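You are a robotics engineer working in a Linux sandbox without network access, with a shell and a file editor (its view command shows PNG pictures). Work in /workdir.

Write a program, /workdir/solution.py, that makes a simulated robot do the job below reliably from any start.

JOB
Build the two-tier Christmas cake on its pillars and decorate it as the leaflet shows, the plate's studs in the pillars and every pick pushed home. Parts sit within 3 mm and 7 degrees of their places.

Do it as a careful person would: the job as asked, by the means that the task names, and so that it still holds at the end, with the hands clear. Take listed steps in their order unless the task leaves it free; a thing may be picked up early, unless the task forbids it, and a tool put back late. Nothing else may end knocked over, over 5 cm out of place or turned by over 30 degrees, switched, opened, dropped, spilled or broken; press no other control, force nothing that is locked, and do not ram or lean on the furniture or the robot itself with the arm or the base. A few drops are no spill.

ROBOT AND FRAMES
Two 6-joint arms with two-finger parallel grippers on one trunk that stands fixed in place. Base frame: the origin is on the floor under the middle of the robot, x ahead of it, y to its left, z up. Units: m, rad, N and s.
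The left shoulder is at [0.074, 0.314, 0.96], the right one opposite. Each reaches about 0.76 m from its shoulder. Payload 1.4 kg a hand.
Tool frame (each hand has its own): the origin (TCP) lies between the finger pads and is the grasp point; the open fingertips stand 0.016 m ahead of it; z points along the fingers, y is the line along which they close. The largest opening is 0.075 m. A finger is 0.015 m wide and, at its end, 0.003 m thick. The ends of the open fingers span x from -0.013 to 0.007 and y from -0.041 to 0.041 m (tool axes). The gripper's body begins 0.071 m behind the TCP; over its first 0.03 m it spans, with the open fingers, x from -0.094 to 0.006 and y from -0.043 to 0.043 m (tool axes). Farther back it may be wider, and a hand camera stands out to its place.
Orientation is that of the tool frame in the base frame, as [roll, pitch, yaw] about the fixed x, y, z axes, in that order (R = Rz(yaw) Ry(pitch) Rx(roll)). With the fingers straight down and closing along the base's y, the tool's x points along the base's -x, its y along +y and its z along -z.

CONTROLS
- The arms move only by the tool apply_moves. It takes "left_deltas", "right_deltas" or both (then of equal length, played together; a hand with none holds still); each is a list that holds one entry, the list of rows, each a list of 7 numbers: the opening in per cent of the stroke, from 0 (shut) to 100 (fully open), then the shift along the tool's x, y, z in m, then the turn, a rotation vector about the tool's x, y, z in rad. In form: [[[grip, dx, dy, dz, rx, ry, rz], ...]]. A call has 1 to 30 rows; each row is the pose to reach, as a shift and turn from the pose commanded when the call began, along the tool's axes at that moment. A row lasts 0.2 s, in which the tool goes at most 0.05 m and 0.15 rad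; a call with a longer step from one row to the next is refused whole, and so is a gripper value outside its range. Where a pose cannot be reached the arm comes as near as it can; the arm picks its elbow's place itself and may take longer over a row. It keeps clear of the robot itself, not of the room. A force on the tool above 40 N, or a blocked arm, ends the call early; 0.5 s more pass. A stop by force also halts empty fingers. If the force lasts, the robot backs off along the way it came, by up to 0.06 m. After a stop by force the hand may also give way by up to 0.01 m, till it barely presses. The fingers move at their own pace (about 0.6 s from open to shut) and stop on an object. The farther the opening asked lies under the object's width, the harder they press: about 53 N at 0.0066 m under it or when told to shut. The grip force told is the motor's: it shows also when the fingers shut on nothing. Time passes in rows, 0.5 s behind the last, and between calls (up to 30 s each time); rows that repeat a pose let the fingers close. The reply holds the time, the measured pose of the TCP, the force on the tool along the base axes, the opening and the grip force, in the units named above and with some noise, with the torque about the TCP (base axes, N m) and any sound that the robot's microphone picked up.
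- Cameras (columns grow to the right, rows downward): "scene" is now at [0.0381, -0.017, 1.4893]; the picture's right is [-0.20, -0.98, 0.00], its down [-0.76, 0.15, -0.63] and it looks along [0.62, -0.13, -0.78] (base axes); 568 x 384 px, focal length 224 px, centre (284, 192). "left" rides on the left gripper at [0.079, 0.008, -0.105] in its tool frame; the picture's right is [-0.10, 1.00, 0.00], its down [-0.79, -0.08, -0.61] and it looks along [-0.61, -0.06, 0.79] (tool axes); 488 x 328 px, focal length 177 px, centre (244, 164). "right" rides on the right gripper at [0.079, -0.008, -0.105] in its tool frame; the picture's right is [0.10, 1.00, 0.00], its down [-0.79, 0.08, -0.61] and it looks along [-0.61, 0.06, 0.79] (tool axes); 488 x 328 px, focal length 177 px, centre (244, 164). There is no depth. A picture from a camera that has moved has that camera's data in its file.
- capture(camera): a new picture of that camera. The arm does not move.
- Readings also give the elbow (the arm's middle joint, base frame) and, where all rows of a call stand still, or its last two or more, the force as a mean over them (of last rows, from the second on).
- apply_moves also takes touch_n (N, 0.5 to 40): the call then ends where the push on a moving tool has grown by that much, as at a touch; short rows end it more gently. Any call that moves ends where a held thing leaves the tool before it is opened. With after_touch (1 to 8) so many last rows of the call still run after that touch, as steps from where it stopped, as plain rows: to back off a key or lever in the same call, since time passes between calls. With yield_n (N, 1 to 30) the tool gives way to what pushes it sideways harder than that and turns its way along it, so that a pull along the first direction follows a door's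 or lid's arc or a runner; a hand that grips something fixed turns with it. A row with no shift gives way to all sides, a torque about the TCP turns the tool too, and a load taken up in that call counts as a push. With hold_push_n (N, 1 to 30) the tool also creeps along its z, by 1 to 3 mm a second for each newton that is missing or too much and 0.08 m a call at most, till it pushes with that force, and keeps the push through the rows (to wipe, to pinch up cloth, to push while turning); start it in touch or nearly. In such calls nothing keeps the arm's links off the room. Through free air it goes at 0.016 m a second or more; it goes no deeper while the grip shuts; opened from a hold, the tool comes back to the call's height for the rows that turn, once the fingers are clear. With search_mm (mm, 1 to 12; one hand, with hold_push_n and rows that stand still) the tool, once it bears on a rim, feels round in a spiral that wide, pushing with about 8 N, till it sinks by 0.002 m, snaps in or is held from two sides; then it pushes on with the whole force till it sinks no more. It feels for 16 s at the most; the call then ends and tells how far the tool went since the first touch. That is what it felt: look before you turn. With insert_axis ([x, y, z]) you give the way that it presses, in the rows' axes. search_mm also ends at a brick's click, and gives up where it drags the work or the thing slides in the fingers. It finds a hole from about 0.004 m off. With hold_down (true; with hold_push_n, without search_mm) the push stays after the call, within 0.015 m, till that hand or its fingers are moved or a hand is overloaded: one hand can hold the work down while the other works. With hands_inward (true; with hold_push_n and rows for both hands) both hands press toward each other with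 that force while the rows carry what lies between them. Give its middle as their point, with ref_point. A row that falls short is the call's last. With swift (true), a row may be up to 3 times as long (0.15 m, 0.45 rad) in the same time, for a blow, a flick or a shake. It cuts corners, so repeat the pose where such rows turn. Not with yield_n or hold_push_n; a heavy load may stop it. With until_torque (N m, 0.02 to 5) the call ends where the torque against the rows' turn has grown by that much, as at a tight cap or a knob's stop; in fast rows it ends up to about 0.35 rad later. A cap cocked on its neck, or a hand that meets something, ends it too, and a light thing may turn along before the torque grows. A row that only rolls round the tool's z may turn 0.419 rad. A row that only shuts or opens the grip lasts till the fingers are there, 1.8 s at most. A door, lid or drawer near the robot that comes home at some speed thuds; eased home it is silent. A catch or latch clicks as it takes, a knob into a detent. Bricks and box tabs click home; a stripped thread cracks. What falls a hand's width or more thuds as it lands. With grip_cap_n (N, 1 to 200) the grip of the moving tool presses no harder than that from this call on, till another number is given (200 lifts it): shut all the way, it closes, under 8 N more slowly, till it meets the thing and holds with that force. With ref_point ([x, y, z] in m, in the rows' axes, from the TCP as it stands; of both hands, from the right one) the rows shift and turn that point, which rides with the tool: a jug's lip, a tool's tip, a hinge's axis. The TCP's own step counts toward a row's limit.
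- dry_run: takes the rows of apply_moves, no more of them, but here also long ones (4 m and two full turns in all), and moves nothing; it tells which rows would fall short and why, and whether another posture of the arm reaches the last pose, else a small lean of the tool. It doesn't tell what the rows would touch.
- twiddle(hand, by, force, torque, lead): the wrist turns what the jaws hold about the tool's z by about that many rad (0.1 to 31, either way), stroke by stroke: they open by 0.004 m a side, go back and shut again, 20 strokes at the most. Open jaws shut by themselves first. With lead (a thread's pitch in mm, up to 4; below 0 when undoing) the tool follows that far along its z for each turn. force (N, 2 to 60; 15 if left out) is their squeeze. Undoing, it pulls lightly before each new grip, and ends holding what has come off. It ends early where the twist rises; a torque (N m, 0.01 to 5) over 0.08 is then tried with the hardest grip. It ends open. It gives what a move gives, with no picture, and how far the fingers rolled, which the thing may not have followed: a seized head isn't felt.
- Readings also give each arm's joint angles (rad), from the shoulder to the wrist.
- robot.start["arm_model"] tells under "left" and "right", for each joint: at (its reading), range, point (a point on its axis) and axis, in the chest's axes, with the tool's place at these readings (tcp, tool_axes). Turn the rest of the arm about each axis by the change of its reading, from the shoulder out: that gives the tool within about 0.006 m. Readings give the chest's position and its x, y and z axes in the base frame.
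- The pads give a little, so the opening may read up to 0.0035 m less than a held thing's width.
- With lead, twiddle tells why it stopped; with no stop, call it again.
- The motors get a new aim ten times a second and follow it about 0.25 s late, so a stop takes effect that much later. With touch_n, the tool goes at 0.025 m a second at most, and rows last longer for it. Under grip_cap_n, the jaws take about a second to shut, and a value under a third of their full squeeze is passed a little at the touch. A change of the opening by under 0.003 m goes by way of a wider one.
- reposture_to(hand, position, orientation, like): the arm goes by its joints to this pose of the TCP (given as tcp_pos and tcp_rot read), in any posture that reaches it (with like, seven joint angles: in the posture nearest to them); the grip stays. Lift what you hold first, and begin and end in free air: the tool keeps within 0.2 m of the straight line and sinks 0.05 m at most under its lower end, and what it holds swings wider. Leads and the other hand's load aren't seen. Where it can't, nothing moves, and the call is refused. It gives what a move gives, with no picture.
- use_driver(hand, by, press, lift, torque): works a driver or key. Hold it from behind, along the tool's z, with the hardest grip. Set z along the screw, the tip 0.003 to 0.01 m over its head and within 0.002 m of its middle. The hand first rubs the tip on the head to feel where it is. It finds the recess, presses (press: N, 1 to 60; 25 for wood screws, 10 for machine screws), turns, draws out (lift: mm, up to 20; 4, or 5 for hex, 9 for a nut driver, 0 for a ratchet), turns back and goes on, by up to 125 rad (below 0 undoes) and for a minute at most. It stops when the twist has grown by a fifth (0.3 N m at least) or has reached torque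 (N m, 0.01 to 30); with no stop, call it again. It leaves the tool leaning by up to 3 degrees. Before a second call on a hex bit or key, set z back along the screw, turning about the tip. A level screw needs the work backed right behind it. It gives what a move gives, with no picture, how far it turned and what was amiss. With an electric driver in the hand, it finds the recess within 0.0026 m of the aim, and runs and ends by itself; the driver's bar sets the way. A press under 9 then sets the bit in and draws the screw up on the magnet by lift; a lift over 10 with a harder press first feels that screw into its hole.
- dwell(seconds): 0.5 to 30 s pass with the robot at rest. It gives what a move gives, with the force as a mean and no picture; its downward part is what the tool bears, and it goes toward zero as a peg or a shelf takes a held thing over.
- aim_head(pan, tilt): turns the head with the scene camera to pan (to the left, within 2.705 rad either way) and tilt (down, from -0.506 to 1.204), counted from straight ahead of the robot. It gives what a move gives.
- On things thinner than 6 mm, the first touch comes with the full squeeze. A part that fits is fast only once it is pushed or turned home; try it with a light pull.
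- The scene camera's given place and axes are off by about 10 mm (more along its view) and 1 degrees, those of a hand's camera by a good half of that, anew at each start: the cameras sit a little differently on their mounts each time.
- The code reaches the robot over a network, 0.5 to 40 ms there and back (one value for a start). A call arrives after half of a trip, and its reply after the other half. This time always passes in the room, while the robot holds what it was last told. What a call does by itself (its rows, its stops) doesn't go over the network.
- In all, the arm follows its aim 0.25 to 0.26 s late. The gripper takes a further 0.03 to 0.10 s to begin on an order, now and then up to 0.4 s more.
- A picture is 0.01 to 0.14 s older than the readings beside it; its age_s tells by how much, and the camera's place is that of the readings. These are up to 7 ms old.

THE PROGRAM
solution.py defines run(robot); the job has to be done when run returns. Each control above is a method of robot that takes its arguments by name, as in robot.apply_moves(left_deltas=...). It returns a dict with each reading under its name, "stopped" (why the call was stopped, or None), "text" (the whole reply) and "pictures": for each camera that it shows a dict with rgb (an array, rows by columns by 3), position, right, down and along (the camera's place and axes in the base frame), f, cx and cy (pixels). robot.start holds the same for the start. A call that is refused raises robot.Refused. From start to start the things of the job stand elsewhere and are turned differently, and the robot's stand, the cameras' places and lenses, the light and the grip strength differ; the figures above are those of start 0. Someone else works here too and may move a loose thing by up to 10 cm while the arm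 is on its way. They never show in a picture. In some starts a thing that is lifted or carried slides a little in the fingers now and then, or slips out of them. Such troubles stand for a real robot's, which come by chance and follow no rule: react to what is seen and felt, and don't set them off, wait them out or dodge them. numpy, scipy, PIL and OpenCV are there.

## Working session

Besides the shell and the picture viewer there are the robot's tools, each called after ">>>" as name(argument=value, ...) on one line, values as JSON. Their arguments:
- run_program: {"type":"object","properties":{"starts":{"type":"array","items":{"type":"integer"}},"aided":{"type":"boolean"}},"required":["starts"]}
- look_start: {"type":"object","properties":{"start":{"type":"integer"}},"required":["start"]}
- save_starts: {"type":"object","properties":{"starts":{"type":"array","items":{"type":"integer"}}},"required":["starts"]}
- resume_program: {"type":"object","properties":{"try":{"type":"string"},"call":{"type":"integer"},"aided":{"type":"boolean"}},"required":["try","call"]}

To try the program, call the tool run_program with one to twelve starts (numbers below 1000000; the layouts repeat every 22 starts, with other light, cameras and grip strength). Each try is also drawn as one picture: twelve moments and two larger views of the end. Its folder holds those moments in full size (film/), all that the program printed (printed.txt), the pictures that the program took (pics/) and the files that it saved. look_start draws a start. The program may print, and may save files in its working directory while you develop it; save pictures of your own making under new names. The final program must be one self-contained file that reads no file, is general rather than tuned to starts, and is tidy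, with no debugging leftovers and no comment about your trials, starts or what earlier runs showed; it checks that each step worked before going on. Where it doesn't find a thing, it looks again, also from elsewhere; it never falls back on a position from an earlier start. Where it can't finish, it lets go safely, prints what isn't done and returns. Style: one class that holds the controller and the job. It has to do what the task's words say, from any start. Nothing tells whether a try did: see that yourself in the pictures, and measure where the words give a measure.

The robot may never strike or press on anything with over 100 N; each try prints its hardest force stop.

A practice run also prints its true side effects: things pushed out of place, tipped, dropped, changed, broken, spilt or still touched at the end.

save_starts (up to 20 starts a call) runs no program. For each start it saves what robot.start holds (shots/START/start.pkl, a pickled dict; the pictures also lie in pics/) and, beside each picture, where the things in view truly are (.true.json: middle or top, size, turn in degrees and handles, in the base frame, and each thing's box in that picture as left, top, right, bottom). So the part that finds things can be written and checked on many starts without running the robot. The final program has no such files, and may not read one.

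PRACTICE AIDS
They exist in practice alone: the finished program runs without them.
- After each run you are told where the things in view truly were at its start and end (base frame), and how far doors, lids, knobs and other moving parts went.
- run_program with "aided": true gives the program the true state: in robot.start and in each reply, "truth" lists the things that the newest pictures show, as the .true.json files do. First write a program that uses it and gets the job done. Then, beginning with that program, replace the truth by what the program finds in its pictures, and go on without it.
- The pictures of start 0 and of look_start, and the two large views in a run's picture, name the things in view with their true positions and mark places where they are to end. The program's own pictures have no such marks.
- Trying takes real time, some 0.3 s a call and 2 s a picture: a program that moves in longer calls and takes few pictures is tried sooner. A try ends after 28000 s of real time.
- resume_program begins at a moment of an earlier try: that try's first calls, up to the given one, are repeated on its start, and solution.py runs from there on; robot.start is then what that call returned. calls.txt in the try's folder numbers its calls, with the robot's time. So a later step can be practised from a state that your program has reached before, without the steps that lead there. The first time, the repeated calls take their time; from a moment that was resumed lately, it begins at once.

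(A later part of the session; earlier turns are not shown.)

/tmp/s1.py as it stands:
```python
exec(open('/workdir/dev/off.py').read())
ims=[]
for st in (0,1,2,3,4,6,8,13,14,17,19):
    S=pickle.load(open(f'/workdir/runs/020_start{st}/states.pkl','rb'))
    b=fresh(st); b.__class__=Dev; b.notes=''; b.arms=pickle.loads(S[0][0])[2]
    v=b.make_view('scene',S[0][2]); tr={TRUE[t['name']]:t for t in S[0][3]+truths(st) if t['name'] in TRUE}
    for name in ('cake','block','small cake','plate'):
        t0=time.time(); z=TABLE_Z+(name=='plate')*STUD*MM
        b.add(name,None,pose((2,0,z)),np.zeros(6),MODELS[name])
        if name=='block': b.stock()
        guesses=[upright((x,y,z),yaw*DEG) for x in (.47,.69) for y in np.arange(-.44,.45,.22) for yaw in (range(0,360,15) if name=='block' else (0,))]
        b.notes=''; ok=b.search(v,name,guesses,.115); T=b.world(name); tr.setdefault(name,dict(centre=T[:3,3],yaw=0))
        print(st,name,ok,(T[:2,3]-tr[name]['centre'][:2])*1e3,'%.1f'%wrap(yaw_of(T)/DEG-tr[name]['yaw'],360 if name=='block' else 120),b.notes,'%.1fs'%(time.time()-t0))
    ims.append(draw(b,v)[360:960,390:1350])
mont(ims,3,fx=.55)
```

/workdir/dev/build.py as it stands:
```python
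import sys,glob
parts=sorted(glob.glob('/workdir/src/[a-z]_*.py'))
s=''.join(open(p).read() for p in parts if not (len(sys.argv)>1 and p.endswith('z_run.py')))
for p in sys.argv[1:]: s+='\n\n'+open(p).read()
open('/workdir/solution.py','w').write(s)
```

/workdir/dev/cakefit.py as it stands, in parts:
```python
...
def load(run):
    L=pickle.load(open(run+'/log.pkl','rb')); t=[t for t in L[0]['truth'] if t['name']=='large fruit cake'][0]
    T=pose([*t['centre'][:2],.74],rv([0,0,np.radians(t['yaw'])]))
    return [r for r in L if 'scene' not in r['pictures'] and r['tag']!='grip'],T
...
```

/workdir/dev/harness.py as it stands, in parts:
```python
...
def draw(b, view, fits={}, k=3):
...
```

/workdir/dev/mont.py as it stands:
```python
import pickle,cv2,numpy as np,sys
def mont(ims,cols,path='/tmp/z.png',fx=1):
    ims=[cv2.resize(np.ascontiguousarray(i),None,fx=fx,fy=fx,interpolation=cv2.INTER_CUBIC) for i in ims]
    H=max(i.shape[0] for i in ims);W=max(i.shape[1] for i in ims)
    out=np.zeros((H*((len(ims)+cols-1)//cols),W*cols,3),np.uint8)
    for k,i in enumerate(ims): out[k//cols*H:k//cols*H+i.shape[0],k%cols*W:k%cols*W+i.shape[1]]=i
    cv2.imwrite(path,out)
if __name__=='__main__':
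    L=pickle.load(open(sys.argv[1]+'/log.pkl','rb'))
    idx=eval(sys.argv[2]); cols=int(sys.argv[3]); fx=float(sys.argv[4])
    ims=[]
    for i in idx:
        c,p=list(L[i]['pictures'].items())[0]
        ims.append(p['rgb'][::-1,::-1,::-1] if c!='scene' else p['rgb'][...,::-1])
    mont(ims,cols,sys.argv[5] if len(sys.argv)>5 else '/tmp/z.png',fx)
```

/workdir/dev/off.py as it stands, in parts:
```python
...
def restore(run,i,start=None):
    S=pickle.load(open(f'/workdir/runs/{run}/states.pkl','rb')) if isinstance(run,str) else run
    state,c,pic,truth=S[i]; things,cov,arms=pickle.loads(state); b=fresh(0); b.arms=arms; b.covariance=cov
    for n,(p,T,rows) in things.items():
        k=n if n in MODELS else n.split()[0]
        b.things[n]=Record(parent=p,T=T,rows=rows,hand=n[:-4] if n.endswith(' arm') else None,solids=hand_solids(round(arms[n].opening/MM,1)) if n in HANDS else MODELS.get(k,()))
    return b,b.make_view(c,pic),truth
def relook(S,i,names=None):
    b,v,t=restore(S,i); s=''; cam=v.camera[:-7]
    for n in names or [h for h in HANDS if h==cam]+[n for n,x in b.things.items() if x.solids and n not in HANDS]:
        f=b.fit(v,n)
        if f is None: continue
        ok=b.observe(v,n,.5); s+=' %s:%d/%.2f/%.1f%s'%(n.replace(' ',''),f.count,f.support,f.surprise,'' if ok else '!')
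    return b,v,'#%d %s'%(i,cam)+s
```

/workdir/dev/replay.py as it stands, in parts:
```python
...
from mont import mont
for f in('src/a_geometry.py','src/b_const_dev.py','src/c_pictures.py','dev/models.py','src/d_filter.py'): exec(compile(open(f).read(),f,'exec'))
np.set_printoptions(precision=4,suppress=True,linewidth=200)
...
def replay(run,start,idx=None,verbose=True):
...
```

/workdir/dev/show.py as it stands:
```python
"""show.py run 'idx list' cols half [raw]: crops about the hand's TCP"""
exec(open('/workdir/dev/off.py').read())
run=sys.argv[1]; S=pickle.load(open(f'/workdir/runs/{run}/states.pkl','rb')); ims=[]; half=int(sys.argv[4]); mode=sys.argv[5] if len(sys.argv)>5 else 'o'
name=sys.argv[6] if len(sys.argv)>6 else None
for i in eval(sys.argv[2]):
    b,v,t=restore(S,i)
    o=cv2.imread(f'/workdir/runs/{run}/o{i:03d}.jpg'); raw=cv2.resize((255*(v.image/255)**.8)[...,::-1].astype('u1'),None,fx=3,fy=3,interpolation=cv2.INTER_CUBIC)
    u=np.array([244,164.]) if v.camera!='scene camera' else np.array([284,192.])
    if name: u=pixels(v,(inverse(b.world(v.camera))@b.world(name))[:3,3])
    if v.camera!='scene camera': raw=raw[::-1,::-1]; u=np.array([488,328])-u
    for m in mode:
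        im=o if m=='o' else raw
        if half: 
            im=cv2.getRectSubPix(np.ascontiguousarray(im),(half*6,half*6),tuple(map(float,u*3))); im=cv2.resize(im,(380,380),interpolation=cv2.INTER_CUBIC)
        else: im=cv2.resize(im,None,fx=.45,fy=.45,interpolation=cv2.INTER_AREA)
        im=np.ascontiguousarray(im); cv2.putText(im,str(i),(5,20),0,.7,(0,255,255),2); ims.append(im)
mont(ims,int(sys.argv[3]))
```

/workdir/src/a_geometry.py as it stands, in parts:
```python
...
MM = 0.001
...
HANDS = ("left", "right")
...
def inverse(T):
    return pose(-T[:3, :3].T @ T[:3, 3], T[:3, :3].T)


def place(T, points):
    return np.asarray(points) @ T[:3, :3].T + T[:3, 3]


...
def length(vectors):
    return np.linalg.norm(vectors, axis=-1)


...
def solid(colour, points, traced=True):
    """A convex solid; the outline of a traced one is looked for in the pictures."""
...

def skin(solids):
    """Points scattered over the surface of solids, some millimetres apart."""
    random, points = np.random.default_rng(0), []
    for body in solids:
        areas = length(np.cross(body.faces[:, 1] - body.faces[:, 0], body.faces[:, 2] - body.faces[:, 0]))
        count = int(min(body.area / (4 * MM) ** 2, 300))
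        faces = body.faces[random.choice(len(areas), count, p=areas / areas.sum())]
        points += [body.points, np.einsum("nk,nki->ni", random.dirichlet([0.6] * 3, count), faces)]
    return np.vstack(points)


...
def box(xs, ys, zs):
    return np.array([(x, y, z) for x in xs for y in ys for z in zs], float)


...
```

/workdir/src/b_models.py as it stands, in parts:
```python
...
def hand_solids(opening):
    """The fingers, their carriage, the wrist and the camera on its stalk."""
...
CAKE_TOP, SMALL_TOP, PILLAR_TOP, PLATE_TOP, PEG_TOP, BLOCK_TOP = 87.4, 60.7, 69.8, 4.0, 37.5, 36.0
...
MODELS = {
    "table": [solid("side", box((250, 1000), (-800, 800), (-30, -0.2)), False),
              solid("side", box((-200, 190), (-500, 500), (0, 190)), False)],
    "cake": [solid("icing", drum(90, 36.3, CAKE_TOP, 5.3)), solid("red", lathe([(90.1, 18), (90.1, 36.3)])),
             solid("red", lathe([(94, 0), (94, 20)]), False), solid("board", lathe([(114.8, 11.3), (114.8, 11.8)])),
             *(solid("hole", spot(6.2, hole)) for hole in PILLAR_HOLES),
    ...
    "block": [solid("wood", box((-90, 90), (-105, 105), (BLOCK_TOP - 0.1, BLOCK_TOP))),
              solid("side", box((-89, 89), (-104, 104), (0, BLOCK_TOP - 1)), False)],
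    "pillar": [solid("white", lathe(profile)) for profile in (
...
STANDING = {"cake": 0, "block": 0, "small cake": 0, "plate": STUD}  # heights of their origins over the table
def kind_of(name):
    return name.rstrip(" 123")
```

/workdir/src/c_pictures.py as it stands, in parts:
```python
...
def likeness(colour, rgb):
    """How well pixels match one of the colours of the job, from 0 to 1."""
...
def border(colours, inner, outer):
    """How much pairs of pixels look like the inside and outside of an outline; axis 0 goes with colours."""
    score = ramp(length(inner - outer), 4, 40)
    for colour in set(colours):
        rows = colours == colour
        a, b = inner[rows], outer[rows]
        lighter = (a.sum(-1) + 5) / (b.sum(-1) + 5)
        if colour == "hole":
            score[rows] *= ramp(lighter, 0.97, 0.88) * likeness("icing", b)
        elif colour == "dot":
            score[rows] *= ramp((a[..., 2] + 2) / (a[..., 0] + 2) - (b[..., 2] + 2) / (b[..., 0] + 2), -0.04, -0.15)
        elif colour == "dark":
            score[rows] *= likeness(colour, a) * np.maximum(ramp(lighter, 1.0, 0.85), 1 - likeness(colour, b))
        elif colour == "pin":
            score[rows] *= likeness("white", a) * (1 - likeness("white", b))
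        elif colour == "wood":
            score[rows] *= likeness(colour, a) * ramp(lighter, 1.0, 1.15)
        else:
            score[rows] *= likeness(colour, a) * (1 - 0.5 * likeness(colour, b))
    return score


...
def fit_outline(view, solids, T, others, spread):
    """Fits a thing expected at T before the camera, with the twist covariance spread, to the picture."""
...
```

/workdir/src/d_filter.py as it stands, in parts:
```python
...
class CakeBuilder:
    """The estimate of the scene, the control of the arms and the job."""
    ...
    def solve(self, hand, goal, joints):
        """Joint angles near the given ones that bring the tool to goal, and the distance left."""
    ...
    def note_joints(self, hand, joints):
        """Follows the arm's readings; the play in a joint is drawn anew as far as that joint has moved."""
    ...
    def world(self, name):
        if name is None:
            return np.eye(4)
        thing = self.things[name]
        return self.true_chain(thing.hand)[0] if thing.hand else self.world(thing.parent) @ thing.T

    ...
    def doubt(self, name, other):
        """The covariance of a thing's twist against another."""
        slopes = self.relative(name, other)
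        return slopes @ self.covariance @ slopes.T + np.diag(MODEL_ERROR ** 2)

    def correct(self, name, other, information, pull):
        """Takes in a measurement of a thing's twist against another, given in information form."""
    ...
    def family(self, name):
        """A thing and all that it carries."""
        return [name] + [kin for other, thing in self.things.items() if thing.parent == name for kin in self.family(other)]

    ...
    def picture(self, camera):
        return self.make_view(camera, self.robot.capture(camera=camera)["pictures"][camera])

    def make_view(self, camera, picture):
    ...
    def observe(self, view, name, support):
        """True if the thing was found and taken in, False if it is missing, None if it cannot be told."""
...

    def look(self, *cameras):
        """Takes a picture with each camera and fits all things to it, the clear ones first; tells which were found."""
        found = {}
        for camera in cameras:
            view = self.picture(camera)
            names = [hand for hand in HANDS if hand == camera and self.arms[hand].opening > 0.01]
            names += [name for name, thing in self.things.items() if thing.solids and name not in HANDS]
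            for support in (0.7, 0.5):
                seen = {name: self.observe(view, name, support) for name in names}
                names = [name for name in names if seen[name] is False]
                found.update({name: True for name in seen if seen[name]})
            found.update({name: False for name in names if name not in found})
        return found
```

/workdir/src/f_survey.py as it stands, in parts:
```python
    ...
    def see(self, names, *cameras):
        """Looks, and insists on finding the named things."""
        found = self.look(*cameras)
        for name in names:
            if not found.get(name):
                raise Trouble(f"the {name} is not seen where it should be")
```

```bash
cd /workdir && python3 dev/show.py 022_start5 '[1,2,3]' 2 0 o && python3 -c "
import cv2
from dev.mont import mont
mont([cv2.imread(f'runs/022_start5/o00{i}.jpg') for i in (1,3)],1,fx=.8)"
```

```text
(no output)
```

View /tmp/z.png

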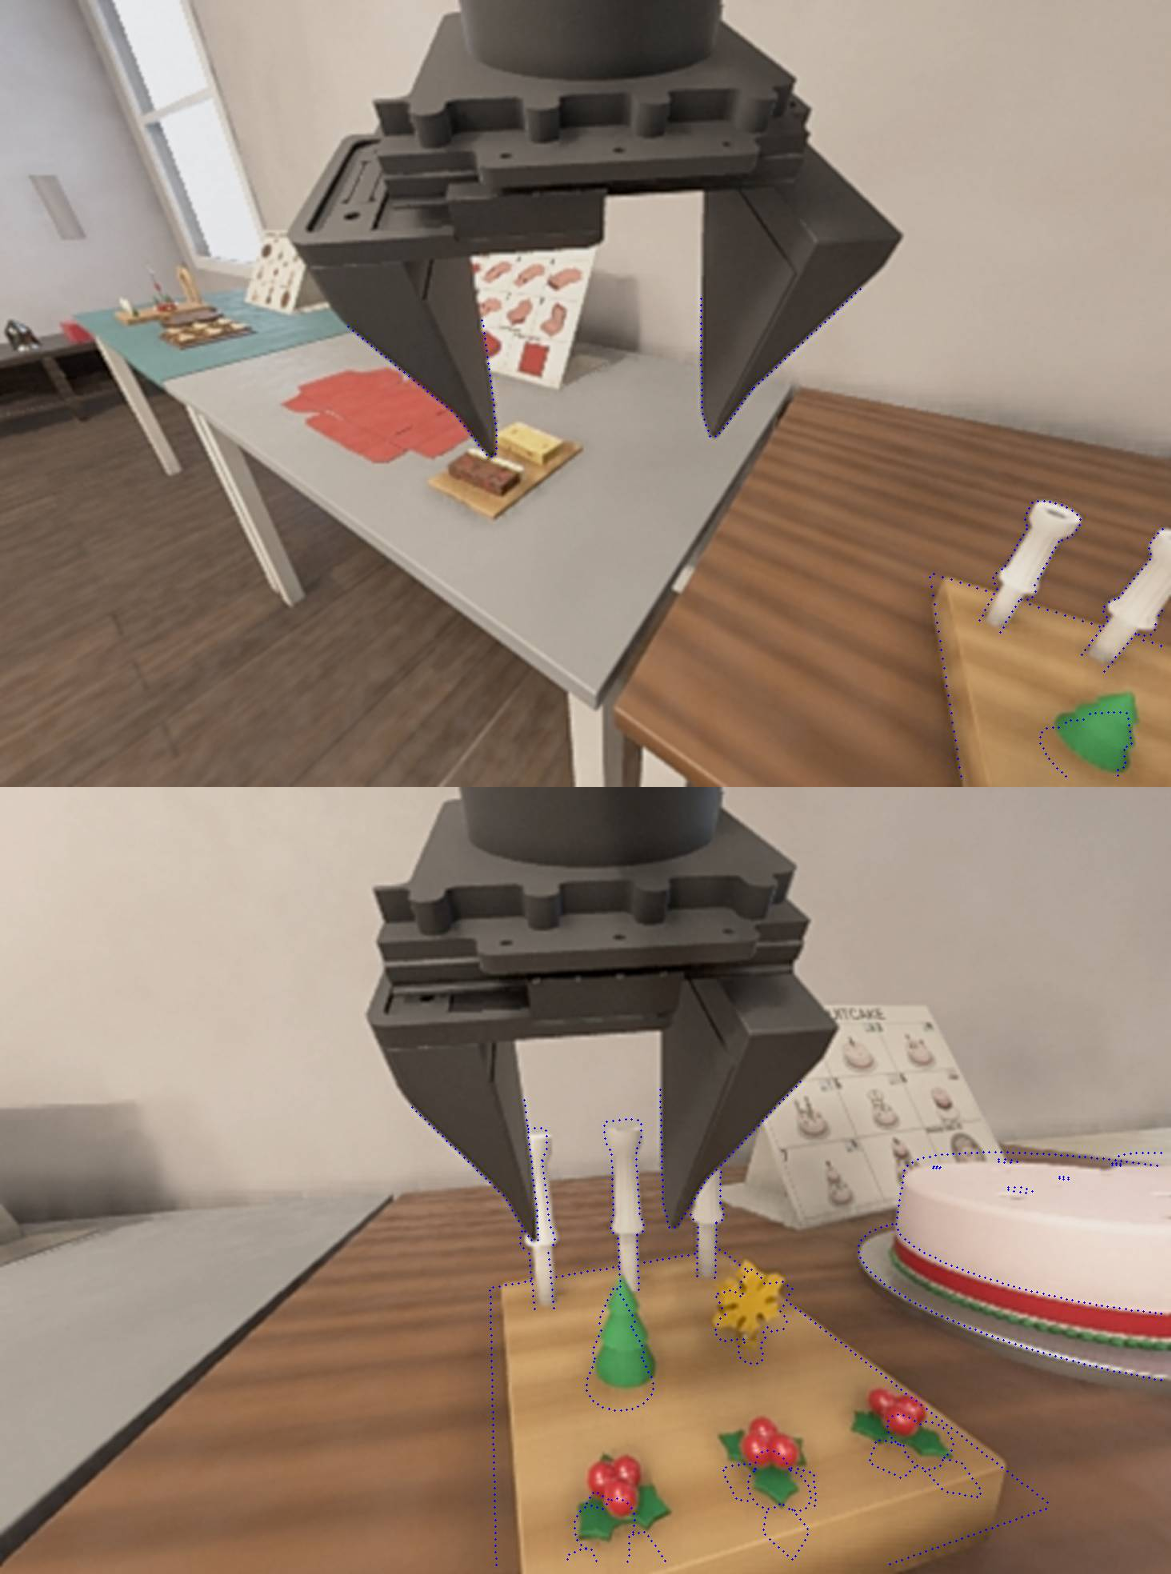

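```bash
cd /workdir && python3 - <<'EOF'
p='src/d_filter.py'; s=open(p).read()
old=s[s.index('    def look(self'):]
new='''    def align(self, view):
        """Brings a camera roughly into line with all that stands before it, taken as one body."""
        to_camera = inverse(self.world(view.camera))
        roots = [name for name in STANDING if self.things[name].parent is None]
        nearest = min(roots, key=lambda name: length((to_camera @ self.world(name))[:3, 3] - (0, 0, 0.2)))
        solids = [moved(body, inverse(self.world(nearest)) @ self.world(name))
                  for root in roots for name in self.family(root) for body in self.things[name].solids]
        others = [(self.things[name].solids, to_camera @ self.world(name)) for hand in HANDS for name in self.family(hand)]
        result = fit_outline(view, solids, to_camera @ self.world(nearest), others, 1.5 * self.doubt(nearest, view.camera))
        self.notes += ' ALL:%d/%.2f/%.1f' % (result.count, result.support, result.surprise) if result else ''
        if result and result.support > 0.4:
            self.correct(nearest, view.camera, result.information / 60, result.pull / 60)

    def take_in(self, view):
        """Fits all things to a picture, the clear ones first; tells for those in view whether they were found."""
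        hand, found = view.camera.split()[0], {}
        if hand in HANDS and self.arms[hand].opening > 0.01:
            self.observe(view, hand, 0.6)
        self.align(view)
        names = [name for name, thing in self.things.items() if thing.solids and name not in HANDS]
        for support in (0.7, 0.5):
            found.update({name: self.observe(view, name, support) for name in names})
            names = [name for name in names if found[name] is False]
        return found

    def look(self, *cameras):
        """Takes a picture with each camera; tells which things were found in any of them."""
        return {name for camera in cameras for name, found in self.take_in(self.picture(camera)).items() if found}
'''
s=s.replace(old,new); open(p,'w').write(s)
p='src/f_survey.py'; s=open(p).read()
s=s.replace("if not found.get(name):","if name not in found:"); open(p,'w').write(s)
p='src/a_geometry.py'; s=open(p).read()
s=s.replace('''def skin(solids):''','''def moved(body, T):
    return Record(**{**vars(body), "points": place(T, body.points), "middle": place(T, body.middle),
                     "planes": body.planes @ inverse(T)})


def skin(solids):''')
open(p,'w').write(s)
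p='src/b_models.py'; s=open(p).read()
s=s.replace('''solid("side", box((-89, 89), (-104, 104), (0, BLOCK_TOP - 1)), False)]''','''solid("side", box((-89.8, 89.8), (-104.8, 104.8), (0, BLOCK_TOP - 1)))]''')
open(p,'w').write(s)
p='src/c_pictures.py'; s=open(p).read()
s=s.replace('''        elif colour == "wood":''','''        elif colour == "side":
            score[rows] *= likeness("wood", a) * (1 - 0.5 * likeness("wood", b))
        elif colour == "wood":''')
open(p,'w').write(s)
p='dev/off.py'; s=open(p).read()
s=s[:s.index('def relook')]+'''def replay(run,first,last,start=None,show=None):
    """carries the filter through the pictures of a run (joints from the pictures)"""
    S=pickle.load(open(f'/workdir/runs/{run}/states.pkl','rb')); b,v,t=restore(S,first); b.__class__=Dev; ims=[]
    for i in range(first,last+1):
        arms=pickle.loads(S[i][0])[2]
        for h in HANDS:
            b.note_joints(h,arms[h].joints); b.arms[h].opening=arms[h].opening; b.things[h].solids=hand_solids(round(arms[h].opening/MM,1))
        v=CakeBuilder.make_view(b,S[i][1],S[i][2]); b.notes=''; t0=time.time(); b.take_in(v); print('#%d %s%s %.1fs'%(i,S[i][1],b.notes,time.time()-t0)); ims.append(draw(b,v))
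    return b,ims
def relook(S,i):
    b,v,t=restore(S,i); b.__class__=Dev; b.notes=''; b.take_in(v); return b,v,'#%d %s%s'%(i,S[i][1],b.notes)
'''
s=s.replace("k=n if n in MODELS else n.split()[0]","k=kind_of(n)")
open(p,'w').write(s)
EOF
cat > /tmp/s2.py <<'EOF'
exec(open('/workdir/dev/off.py').read())
b,ims=replay('022_start5',1,3)
mont([ims[0],ims[2]],1,fx=.7)
EOF
python3 /tmp/s2.py
```

```text
#1 left left:116/0.88/2.1 ALL:212/0.97/2.2 block:72/0.94/1.2 tree:46/1.00/1.6 pillar1:52/1.00/0.8 pillar2:41/0.95/0.6 0.2s
#2 right right:139/0.99/2.1 ALL:179/0.96/1.0 smallcake:86/1.00/0.6 plate:93/0.92/0.9 0.2s
#3 left left:113/0.97/0.8 ALL:836/0.77/1.0 cake:210/0.67/2.6! block:208/0.87/1.3 smallcake:10/1.00/1.1 tree:45/1.00/0.8 snowflake:48/0.88/0.7 holly1:69/0.78/0.5 holly2:68/0.72/0.4 holly3:58/0.88/0.5 pillar1:45/0.83/0.7 pillar2:57/0.82/0.3 pillar3:31/0.87/0.3 cake:208/0.73/2.8 0.2s
```

View /tmp/z.png

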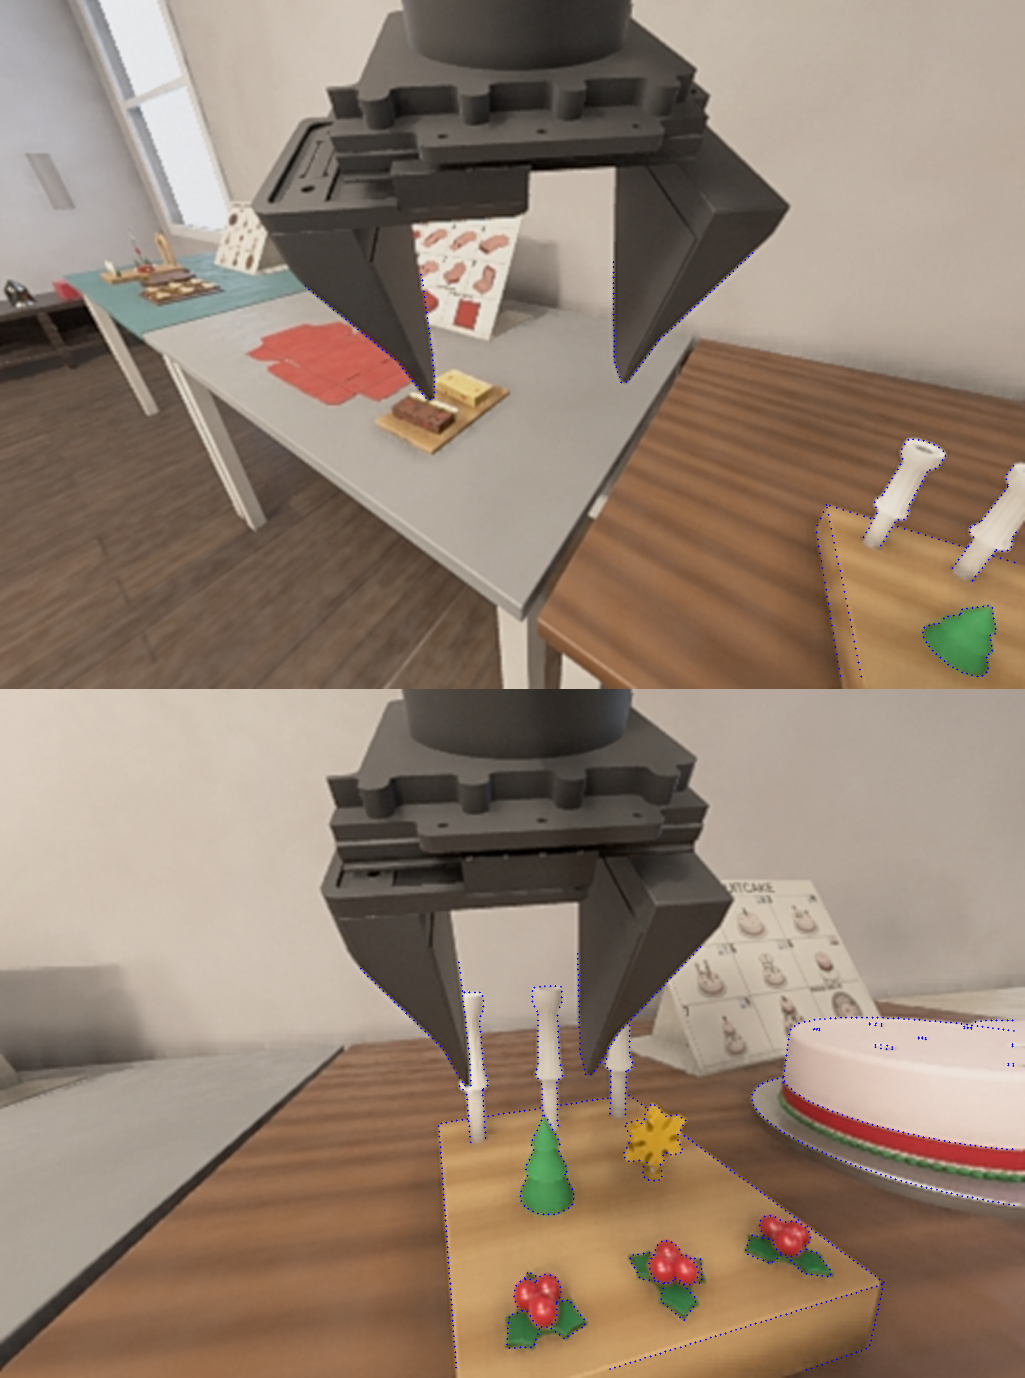

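```bash
cd /workdir && python3 /tmp/s1.py | cut -c1-50 | awk '{printf "%s | ", $0} NR%4==0{print ""}'; python3 dev/build.py dev/harness.py /tmp/t3.py
```

```text
0 cake True [-4.3 -8.0] -1.0  cake:135/0.95/3.9 ca | Traceback (most recent call last):
  File "/tmp/s1.py", line 10, in <module>
    if name=='block': b.stock()
                      ^^^^^^^
AttributeError: 'Dev' object has no attribute 'stock'
```

>>> run_program(starts=[5], aided=true)

```text
start 5: the program crashed; ended at 121 s after 76 calls; force stops 0; side effects: tc fir is still touched; picture: runs/023_start5/film.png
truly, at the start (base frame, m): large fruit cake middle [0.564, -0.054, 0.783], turned -108.0 degrees; cake pillar middle [0.577, 0.324, 0.817], turned -85.0 degrees; holly pick middle [0.431, 0.306, 0.773], turned -85.0 degrees; cake pillar middle [0.582, 0.264, 0.817], turned -85.0 degrees; holly pick middle [0.435, 0.248, 0.773], turned -45.0 degrees; cake pillar middle [0.587, 0.204, 0.817], turned -85.0 degrees; holly pick middle [0.438, 0.189, 0.773], turned -5.0 degrees; sugar fir tree middle [0.498, 0.287, 0.792], turned -85.0 degrees; separator plate middle [0.463, -0.41, 0.763], turned -98.0 degrees; small fruit cake middle [0.627, -0.3, 0.77], turned -74.0 degrees; snowflake topper middle [0.504, 0.217, 0.789], turned -85.0 degrees; pillar block middle [0.512, 0.258, 0.758], turned -85.0 degrees
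truly, at the end (base frame, m): large fruit cake middle [0.564, -0.054, 0.78], turned -108.0 degrees; cake pillar middle [0.587, 0.204, 0.817], turned -85.0 degrees; holly pick middle [0.438, 0.189, 0.773], turned -5.0 degrees; sugar fir tree middle [0.575, -0.062, 0.856], turned -125.0 degrees; separator plate middle [0.463, -0.41, 0.763], turned -98.0 degrees; small fruit cake middle [0.627, -0.3, 0.77], turned -74.0 degrees; two-tier fruitcake leaflet middle [0.872, -0.15, 0.873], turned -76.0 degrees; pillar block middle [0.512, 0.258, 0.758], turned -85.0 degrees
.89/0.1 ALL:357/0.89/0.6 cake:207/0.81/0.6 block:22/0.93/0.4 smallcake:87/1.00/0.4 tree:24/0.88/0.4 pillar3:40/0.96/0.2
     stage 27.0 lag [-1.3 -1.4 -1.9]
  #38 c66 left left:95/1.00/0.2 ALL:337/0.85/1.4 cake:198/0.80/1.7 smallcake:47/0.88/0.7 plate:104/0.97/0.5 tree:77/0.91/0.3
  #39 c67 right right:138/0.90/0.1 ALL:363/0.88/0.5 cake:213/0.83/0.7 block:22/0.89/0.5 smallcake:86/1.00/0.4 tree:23/0.78/1.0 pillar3:40/0.94/0.2
     stage 22.0 lag [0.6 1.1 -1.1]
  #40 c69 left left:95/1.00/0.2 ALL:342/0.85/1.8 cake:207/0.80/1.8 smallcake:44/0.85/0.3 plate:104/0.99/1.4 tree:77/0.91/0.5
  #41 c70 right right:137/0.87/0.2 ALL:350/0.88/0.4 cake:200/0.83/0.8 block:22/0.83/0.5 smallcake:87/1.00/0.3 tree:23/0.96/0.6 pillar3:40/0.98/0.1
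   tip [-0.6 0.4 2.9] seat [-0.7 0.3 22.9] lean [0.5 -0.1 0.2] [1.3, -1.2, 1.4] true [0.568, -0.055, 0.865] tilt 0 yaw -123.0 | est 0.5739 -0.0526 0.8663 lean 0.5 yaw -117
   lag [-3.1 1.8 -4.5]
  #42 c72 left left:95/1.00/0.3 ALL:338/0.84/2.7 cake:201/0.81/2.3 smallcake:42/0.86/2.4 plate:106/0.97/2.4 tree:77/0.88/1.6
  #43 c73 right right:137/0.86/0.1 ALL:346/0.77/3.4 cake:200/0.77/2.6 block:22/0.86/2.9 smallcake:86/1.00/3.5 tree:23/0.91/1.6 pillar3:40/0.92/1.7
   tip [-0.0 3.9 -0.3] seat [0.0 3.9 19.7] lean [0.0 0.2 0.3] [-4.3, 2.5, 0.3] true [0.571, -0.057, 0.861] tilt 2 yaw -123.0 | est 0.5771 -0.0551 0.8630 lean 0.1 yaw -117
   lag [-7.1 4.9 -11.1]
  #44 c75 left left:94/1.00/0.4 ALL:328/0.49/0.9 cake:198/0.13/0.8! smallcake:39/0.84/0.3 plate:104/0.99/0.8 tree:77/0.59/1.2! cake:199/0.13/0.9! tree:77/0.59/1.2
  #45 c76 right right:137/0.88/0.2 ALL:349/0.57/0.7 cake:206/0.33/1.5! block:22/0.89/0.7 smallcake:86/1.00/0.5 tree:22/0.33/0.8! pillar3:33/0.95/0.2 cake:206/0.31/1.9! tree:22/0.33/0.8!
Traceback (most recent call last):
  File "solution.py", line 1203, in run
    b.pick(name, plan); b.insert(name, plan, 'cake')
                        ~~~~~~~~^^^^^^^^^^^^^^^^^^^^
  File "solution.py", line 1087, in insert
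    look()
    ~~~~^^
  File "solution.py", line 1078, in look
    self.see([name, carrier], hand, other)
    ~~~~~~~~^^^^^^^^^^^^^^^^^^^^^^^^^^^^^^
  File "solution.py", line 977, in see
    raise Trouble(f"the {name} is not seen where it should be")
<run_path>.Trouble: the cake is not seen where it should be
```

```bash
cd /workdir && grep -v '^  #' runs/023_start5/printed.txt | head -60; grep '^  #' runs/023_start5/printed.txt | cut -c1-200 | head -24; python3 dev/show.py 023_start5 '[40,42,44,41,43,45]' 3 45 r tree
```

```text
edge 0.34800000000000014
tree left 40.0 0.005231449958947337 2.8782033920288086
     stage 0.015 lag [0.5 -1.8 1.0]
     stage 0 lag [-0.0 0.4 -0.4]
   at grasp [-0.2 0.1 -0.5 0.2 0.1 0.7]
   opening 0.027 13.6
   lift lag [0.6 0.2 1.6] 0.027
   in hand [0.1 -1.0 -1.0 -0.3 -0.3 2.2] true [0.496, 0.287, 0.829] tilt 0 yaw -85.0 | est 0.5004 0.2857 0.8295 lean 0.6 yaw -83
     stage 34.0 lag [-0.2 0.4 -1.0]
     stage 27.0 lag [-0.6 -0.6 -0.1]
     stage 22.0 lag [-0.9 1.5 -4.4]
   tip [-0.5 2.5 7.8] seat [-0.6 2.3 27.8] lean [0.6 -0.2 0.0] [-0.1, 0.0, 1.1] true [0.57, -0.056, 0.87] tilt 1 yaw -121.0 | est 0.5744 -0.0550 0.8711 lean 0.7 yaw -118
     stage 34.0 lag [-1.5 -0.3 -1.0]
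     stage 27.0 lag [0.1 0.8 -2.8]
     stage 22.0 lag [1.3 -0.8 2.0]
   tip [0.0 -2.5 -1.2] seat [0.1 -2.3 18.8] lean [-0.5 0.1 0.2] [1.7, -0.4, -0.2] true [0.566, -0.055, 0.861] tilt 1 yaw -122.0 | est 0.5708 -0.0531 0.8622 lean 0.5 yaw -117
     stage 34.0 lag [-1.1 0.7 -2.6]
     stage 27.0 lag [-0.5 -0.2 -1.0]
     stage 22.0 lag [-4.9 3.1 -8.7]
   tip [1.3 7.1 11.7] seat [1.2 6.6 31.7] lean [1.6 -0.3 0.1] [-0.6, 0.4, -0.5] true [0.572, -0.059, 0.874] tilt 1 yaw -122.0 | est 0.5782 -0.0575 0.8751 lean 1.6 yaw -118
     stage 34.0 lag [1.9 -0.5 2.7]
     stage 27.0 lag [-1.3 -1.4 -1.9]
     stage 22.0 lag [0.6 1.1 -1.1]
   tip [-0.6 0.4 2.9] seat [-0.7 0.3 22.9] lean [0.5 -0.1 0.2] [1.3, -1.2, 1.4] true [0.568, -0.055, 0.865] tilt 0 yaw -123.0 | est 0.5739 -0.0526 0.8663 lean 0.5 yaw -117
   lag [-3.1 1.8 -4.5]
   tip [-0.0 3.9 -0.3] seat [0.0 3.9 19.7] lean [0.0 0.2 0.3] [-4.3, 2.5, 0.3] true [0.571, -0.057, 0.861] tilt 2 yaw -123.0 | est 0.5771 -0.0551 0.8630 lean 0.1 yaw -117
   lag [-7.1 4.9 -11.1]
Traceback (most recent call last):
  File "solution.py", line 1203, in run
    b.pick(name, plan); b.insert(name, plan, 'cake')
                        ~~~~~~~~^^^^^^^^^^^^^^^^^^^^
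  File "solution.py", line 1087, in insert
    look()
    ~~~~^^
  File "solution.py", line 1078, in look
    self.see([name, carrier], hand, other)
    ~~~~~~~~^^^^^^^^^^^^^^^^^^^^^^^^^^^^^^
  File "solution.py", line 977, in see
    raise Trouble(f"the {name} is not seen where it should be")
<run_path>.Trouble: the cake is not seen where it should be
  #0 c4 scene cake:85/0.00/0.3! cake:92/0.00/0.1 cake:92/0.00/0.1 cake:91/0.00/0.2 cake:166/1.00/2.5 cake:166/1.00/2.8 cake:140/0.25/1.0 cake:166/1.00/4.9 cake:166/1.00/2.5 cake:166/1.00/1.1 block:140
  #1 c5 left left:116/0.87/2.1 ALL:213/0.97/1.8 block:70/0.96/1.0 tree:46/1.00/1.4 pillar1:52/0.96/0.8 pillar2:40/0.93/0.6
  #2 c6 right right:139/0.99/2.1 ALL:179/0.96/0.8 smallcake:85/1.00/0.6 plate:95/0.92/0.9
  #3 c9 left left:113/0.97/0.9 ALL:774/0.80/0.9 cake:193/0.80/1.6 block:136/0.91/1.1 tree:59/0.98/0.6 snowflake:61/0.84/1.0 holly1:33/0.82/0.4 holly2:82/0.70/0.9! holly3:83/0.76/0.8 pillar1:35/0.86/0.
  #4 c11 left left:112/0.98/0.6 ALL:836/0.77/0.6 cake:174/0.83/1.0 block:152/0.91/0.8 tree:64/0.98/0.5 snowflake:69/0.70/0.4 holly1:103/0.73/0.9 holly2:97/0.68/0.9! holly3:91/0.64/1.0! pillar1:22/0.82
  #5 c13 left left:112/0.96/0.3 ALL:785/0.75/1.2 cake:122/0.86/1.4 block:144/0.91/0.9 tree:72/0.97/1.1 snowflake:73/0.63/1.2! holly1:121/0.66/1.2! holly2:110/0.61/0.7! holly3:103/0.78/1.0 pillar1:9/0.
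  #6 c15 left left:112/0.95/0.4 ALL:744/0.74/1.0 cake:116/0.80/1.2 block:141/0.92/1.2 tree:76/0.91/0.5 snowflake:67/0.80/0.8 holly1:131/0.64/1.0! holly2:116/0.64/1.1! holly3:94/0.64/1.2! pillar2:12/0.
  #7 c17 left left:97/0.98/0.7 ALL:705/0.71/1.0 cake:116/0.80/1.0 block:128/0.92/0.8 tree:77/0.85/0.4 snowflake:79/0.71/0.6 holly1:135/0.65/0.8! holly2:120/0.60/1.4! holly3:95/0.59/0.9! pillar1:23/0.6
  #8 c19 left left:95/1.00/0.5 ALL:687/0.74/0.9 cake:170/0.83/0.6 block:79/0.96/0.7 tree:77/0.87/0.4 snowflake:75/0.68/0.4! holly1:52/0.73/0.8 holly2:110/0.68/0.8! holly3:105/0.61/0.3! pillar1:47/0.85
  #9 c21 right right:138/0.99/0.6 ALL:363/0.82/1.1 cake:215/0.86/2.6 block:22/0.52/1.4! smallcake:86/0.97/1.5 pillar3:39/0.90/2.1 block:22/0.53/0.9
  #10 c24 left left:95/1.00/0.4 ALL:344/0.86/2.8 cake:191/0.87/2.7 smallcake:55/0.95/1.6 plate:106/0.95/1.7 tree:77/0.89/0.4
  #11 c25 right right:139/0.89/0.4 ALL:365/0.86/0.8 cake:218/0.84/1.1 block:22/0.79/1.0 smallcake:87/0.94/0.8 tree:23/1.00/1.3 pillar3:39/0.97/0.2
  #12 c27 left left:95/1.00/0.3 ALL:345/0.86/2.1 cake:200/0.81/2.6 smallcake:49/0.88/0.3 plate:106/0.99/1.0 tree:77/0.93/0.5
  #13 c28 right right:139/0.91/0.3 ALL:361/0.86/0.7 cake:212/0.82/0.9 block:22/0.77/0.6 smallcake:87/0.93/0.4 tree:23/0.74/0.9 pillar3:40/0.89/0.4
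  #14 c30 left left:95/1.00/0.3 ALL:342/0.86/1.3 cake:204/0.81/2.2 smallcake:45/0.87/1.0 plate:104/0.98/0.9 tree:77/0.91/0.5
  #15 c31 right right:139/0.88/0.2 ALL:349/0.86/0.8 cake:200/0.80/0.7 block:22/0.75/0.5 smallcake:87/0.97/0.4 tree:23/0.98/0.7 pillar3:40/0.93/0.3
  #16 c33 left left:95/1.00/0.3 ALL:337/0.86/2.2 cake:199/0.81/2.6 smallcake:46/0.94/0.6 plate:104/0.98/1.6 tree:77/0.91/0.3
  #17 c34 right right:139/0.88/0.2 ALL:354/0.86/0.8 cake:206/0.82/0.6 block:22/0.73/0.5 smallcake:86/1.00/0.5 tree:23/0.87/0.8 pillar3:40/0.99/0.3
  #18 c36 left left:95/1.00/0.4 ALL:339/0.90/1.3 cake:191/0.83/1.5 smallcake:52/0.92/0.3 plate:106/0.96/0.3 tree:77/0.88/0.4
  #19 c37 right right:138/0.88/0.2 ALL:363/0.87/0.8 cake:215/0.82/0.6 block:22/0.80/0.4 smallcake:86/1.00/0.4 tree:23/1.00/0.7 pillar3:40/0.95/0.4
  #20 c39 left left:94/1.00/0.3 ALL:340/0.88/1.7 cake:196/0.82/2.2 smallcake:49/0.88/0.8 plate:106/0.96/0.9 tree:77/0.91/0.4
  #21 c40 right right:138/0.90/0.2 ALL:365/0.88/0.8 cake:215/0.84/0.6 block:22/0.80/0.5 smallcake:86/1.00/0.3 tree:23/1.00/0.4 pillar3:40/0.96/0.3
  #22 c42 left left:94/1.00/0.3 ALL:342/0.86/1.5 cake:200/0.80/1.8 smallcake:47/0.85/1.4 plate:106/0.99/1.2 tree:77/0.91/0.3
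  #23 c43 right right:138/0.88/0.4 ALL:356/0.89/0.8 cake:207/0.84/0.5 block:22/0.85/0.5 smallcake:86/1.00/0.3 tree:23/0.87/0.9 pillar3:40/0.94/0.2
```

View /tmp/z.png

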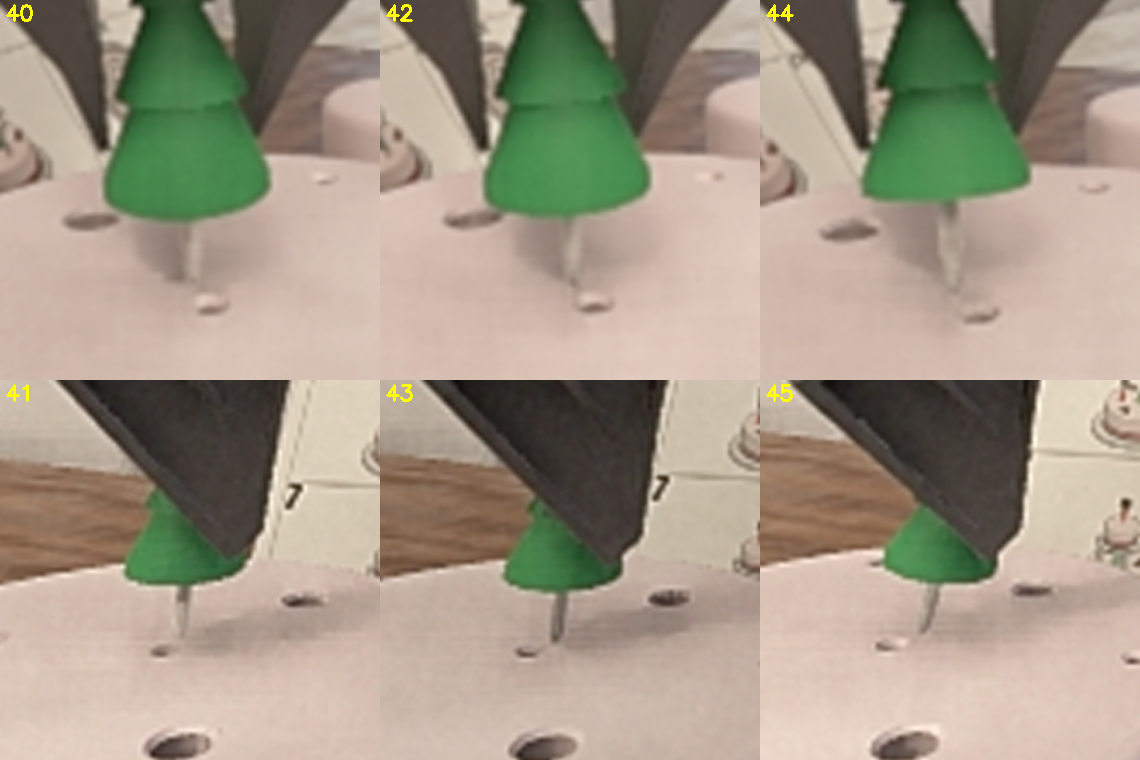

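```bash
cd /workdir && sed -n 40,60p runs/023_start5/calls.txt | cut -c1-300; python3 dev/show.py 023_start5 '[40,41]' 2 60 o tree; cat > /tmp/s3.py <<'EOF'
exec(open('/workdir/dev/off.py').read())
S=pickle.load(open('/workdir/runs/023_start5/states.pkl','rb')); last=None
for i in range(10,45,2):
    b,v,t=restore(S,i); a=b.arms['left']; cj=b.solve('left',a.command,a.joints)[0]
    if last is not None: print(i,'dcmd',(cj-last[0])*1e3,'djoint',(a.joints-last[1])*1e3,'lead',(cj-a.joints)*1e3,'bias',a.bias*1e3,'sense',a.sense)
    last=cj,a.joints
print(a.joints*10)
EOF
python3 /tmp/s3.py
```

```text
40 80.4 s capture
41 83.3 s apply_moves
42 83.3 s capture
43 83.6 s capture
44 86.5 s apply_moves
45 86.5 s capture
46 86.8 s capture
47 89.9 s apply_moves
48 90.0 s capture
49 90.2 s capture
50 93.2 s apply_moves
51 93.2 s capture
52 93.5 s capture
53 96.4 s apply_moves
54 96.4 s capture
55 96.7 s capture
56 99.7 s apply_moves
57 99.7 s capture
58 100.0 s capture
59 103.1 s apply_moves
60 103.1 s capture
12 dcmd [-7.0 -23.3 81.3 -78.9 -13.6 -4.9] djoint [-6.0 -10.7 68.6 -69.1 -5.2 0.5] lead [-2.5 -10.1 12.7 -21.3 -10.3 -10.4] bias [-2.2 -5.3 7.8 -7.8 -5.4 -6.1] sense [-1.0 -1.0 1.0 -1.0 -1.0 -1.0]
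14 dcmd [-5.0 -0.9 24.9 -29.1 -6.6 -7.9] djoint [-7.0 -6.7 42.9 -41.5 -10.4 -8.1] lead [-0.6 -4.4 -5.3 -8.8 -6.5 -10.1] bias [-1.0 -1.5 -4.7 0.0 -3.6 -6.2] sense [-1.0 -1.0 1.0 -1.0 -1.0 -1.0]
16 dcmd [2.3 9.3 5.7 -10.8 10.8 0.1] djoint [4.1 2.4 -5.9 -5.9 1.6 -0.8] lead [-2.3 2.5 6.3 -13.8 2.6 -9.2] bias [-2.0 0.1 1.0 -1.6 -3.4 -6.3] sense [1.0 1.0 1.0 -1.0 1.0 -1.0]
18 dcmd [2.5 10.4 -99.9 116.6 0.5 -0.8] djoint [1.0 11.9 -89.2 92.8 0.6 -2.8] lead [-0.8 1.0 -4.5 10.0 2.6 -7.2] bias [-1.4 0.1 -5.1 1.2 -2.8 -4.4] sense [1.0 1.0 -1.0 1.0 1.0 -1.0]
20 dcmd [0.1 -11.3 49.0 -66.1 -4.8 -2.4] djoint [-1.1 -4.5 41.9 -43.0 -0.6 0.3] lead [0.4 -5.8 2.6 -13.2 -1.6 -9.9] bias [-0.2 -3.0 0.8 -1.7 -3.8 -6.1] sense [1.0 -1.0 1.0 -1.0 0.3 -1.0]
22 dcmd [0.0 -2.6 30.9 -27.5 -8.6 -4.5] djoint [1.6 -2.1 22.4 -20.2 -2.7 -5.6] lead [-1.2 -6.3 11.2 -20.4 -7.5 -8.8] bias [-1.1 -2.9 6.2 -7.2 -4.0 -5.4] sense [1.0 -1.0 1.0 -1.0 -1.0 -1.0]
24 dcmd [-0.2 4.3 22.1 -22.9 -2.9 -0.3] djoint [0.6 -6.5 49.8 -37.5 -0.4 -0.3] lead [-2.0 4.5 -16.6 -5.8 -10.0 -8.8] bias [-1.6 2.0 -10.2 0.5 -5.8 -6.0] sense [0.5 -0.0 1.0 -1.0 -1.0 -1.0]
26 dcmd [-1.4 7.1 -108.0 113.3 -4.4 -3.1] djoint [-1.6 12.3 -113.3 94.5 -6.4 -4.6] lead [-1.8 -0.7 -11.3 13.0 -7.9 -7.3] bias [-0.9 -1.6 -11.6 2.8 -3.9 -3.9] sense [-1.0 1.0 -1.0 1.0 -1.0 -1.0]
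28 dcmd [-0.5 -17.7 61.3 -71.2 9.2 7.2] djoint [-1.5 -10.1 48.0 -44.5 0.2 0.7] lead [-0.8 -8.2 2.0 -13.7 1.0 -0.8] bias [-0.8 -4.6 -3.4 -1.3 -3.8 -3.5] sense [-1.0 -1.0 1.0 -1.0 0.8 0.6]
30 dcmd [-1.3 0.1 29.2 -26.1 1.4 -2.3] djoint [-1.2 -5.7 41.5 -33.5 1.1 -0.0] lead [-0.9 -2.5 -10.2 -6.3 1.3 -3.1] bias [-0.3 -2.3 -8.2 2.0 -3.7 -4.0] sense [-1.0 -1.0 1.0 -1.0 1.0 0.2]
32 dcmd [-0.6 10.0 8.3 -10.6 1.2 -1.4] djoint [-0.8 11.1 -20.4 -11.7 0.7 -0.3] lead [-0.7 -3.5 18.4 -5.1 1.8 -4.2] bias [-0.1 -4.9 9.3 4.2 -3.9 -4.6] sense [-1.0 1.0 1.0 -1.0 1.0 -0.1]
34 dcmd [-0.1 5.1 -83.9 116.7 -0.8 -6.5] djoint [-0.7 7.5 -80.0 112.9 -1.0 -6.0] lead [-0.1 -6.0 14.5 -1.2 2.1 -4.7] bias [-0.1 -7.6 14.3 -6.8 -4.0 -2.5] sense [-1.0 1.0 -1.0 1.0 1.0 -1.0]
36 dcmd [-0.8 -18.9 71.6 -88.3 -13.3 -1.4] djoint [-0.3 -16.2 82.3 -73.5 -6.0 0.5] lead [-0.5 -8.6 3.8 -16.1 -5.2 -6.6] bias [-0.5 -6.6 5.4 -5.7 -3.1 -3.1] sense [-1.0 -1.0 1.0 -1.0 -1.0 -1.0]
38 dcmd [-0.5 6.8 10.9 -20.1 6.6 -1.6] djoint [-2.3 5.1 -4.5 -10.7 0.3 -1.4] lead [1.2 -7.0 19.1 -25.5 1.1 -6.8] bias [1.5 -7.4 11.3 -10.4 -2.8 -3.4] sense [-1.0 1.0 1.0 -1.0 0.6 -1.0]
40 dcmd [2.2 9.1 11.0 -13.2 2.1 -1.7] djoint [4.7 -6.6 43.7 -38.0 1.9 -1.3] lead [-1.2 8.7 -13.6 -0.7 1.3 -7.2] bias [-0.4 1.7 -6.9 3.4 -3.8 -4.1] sense [0.7 1.0 1.0 -1.0 1.0 -1.0]
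42 dcmd [2.5 12.1 10.7 -16.5 -2.8 -3.4] djoint [0.6 12.2 3.3 -25.9 -1.4 -1.3] lead [0.6 8.6 -6.1 8.7 -0.1 -9.2] bias [-0.3 3.1 -7.5 8.3 -4.0 -5.0] sense [1.0 1.0 1.0 -1.0 0.6 -1.0]
44 dcmd [-1.9 -25.3 103.1 -96.1 -14.9 -1.1] djoint [-1.8 -18.4 79.6 -98.9 -9.5 -4.0] lead [0.5 1.7 17.4 11.5 -5.4 -6.4] bias [-0.1 3.6 -0.6 12.3 -3.6 -4.5] sense [-0.0 -1.0 1.0 -1.0 -1.0 -1.0]
[5.9 10.6 8.4 4.9 14.7 -1.3]
```

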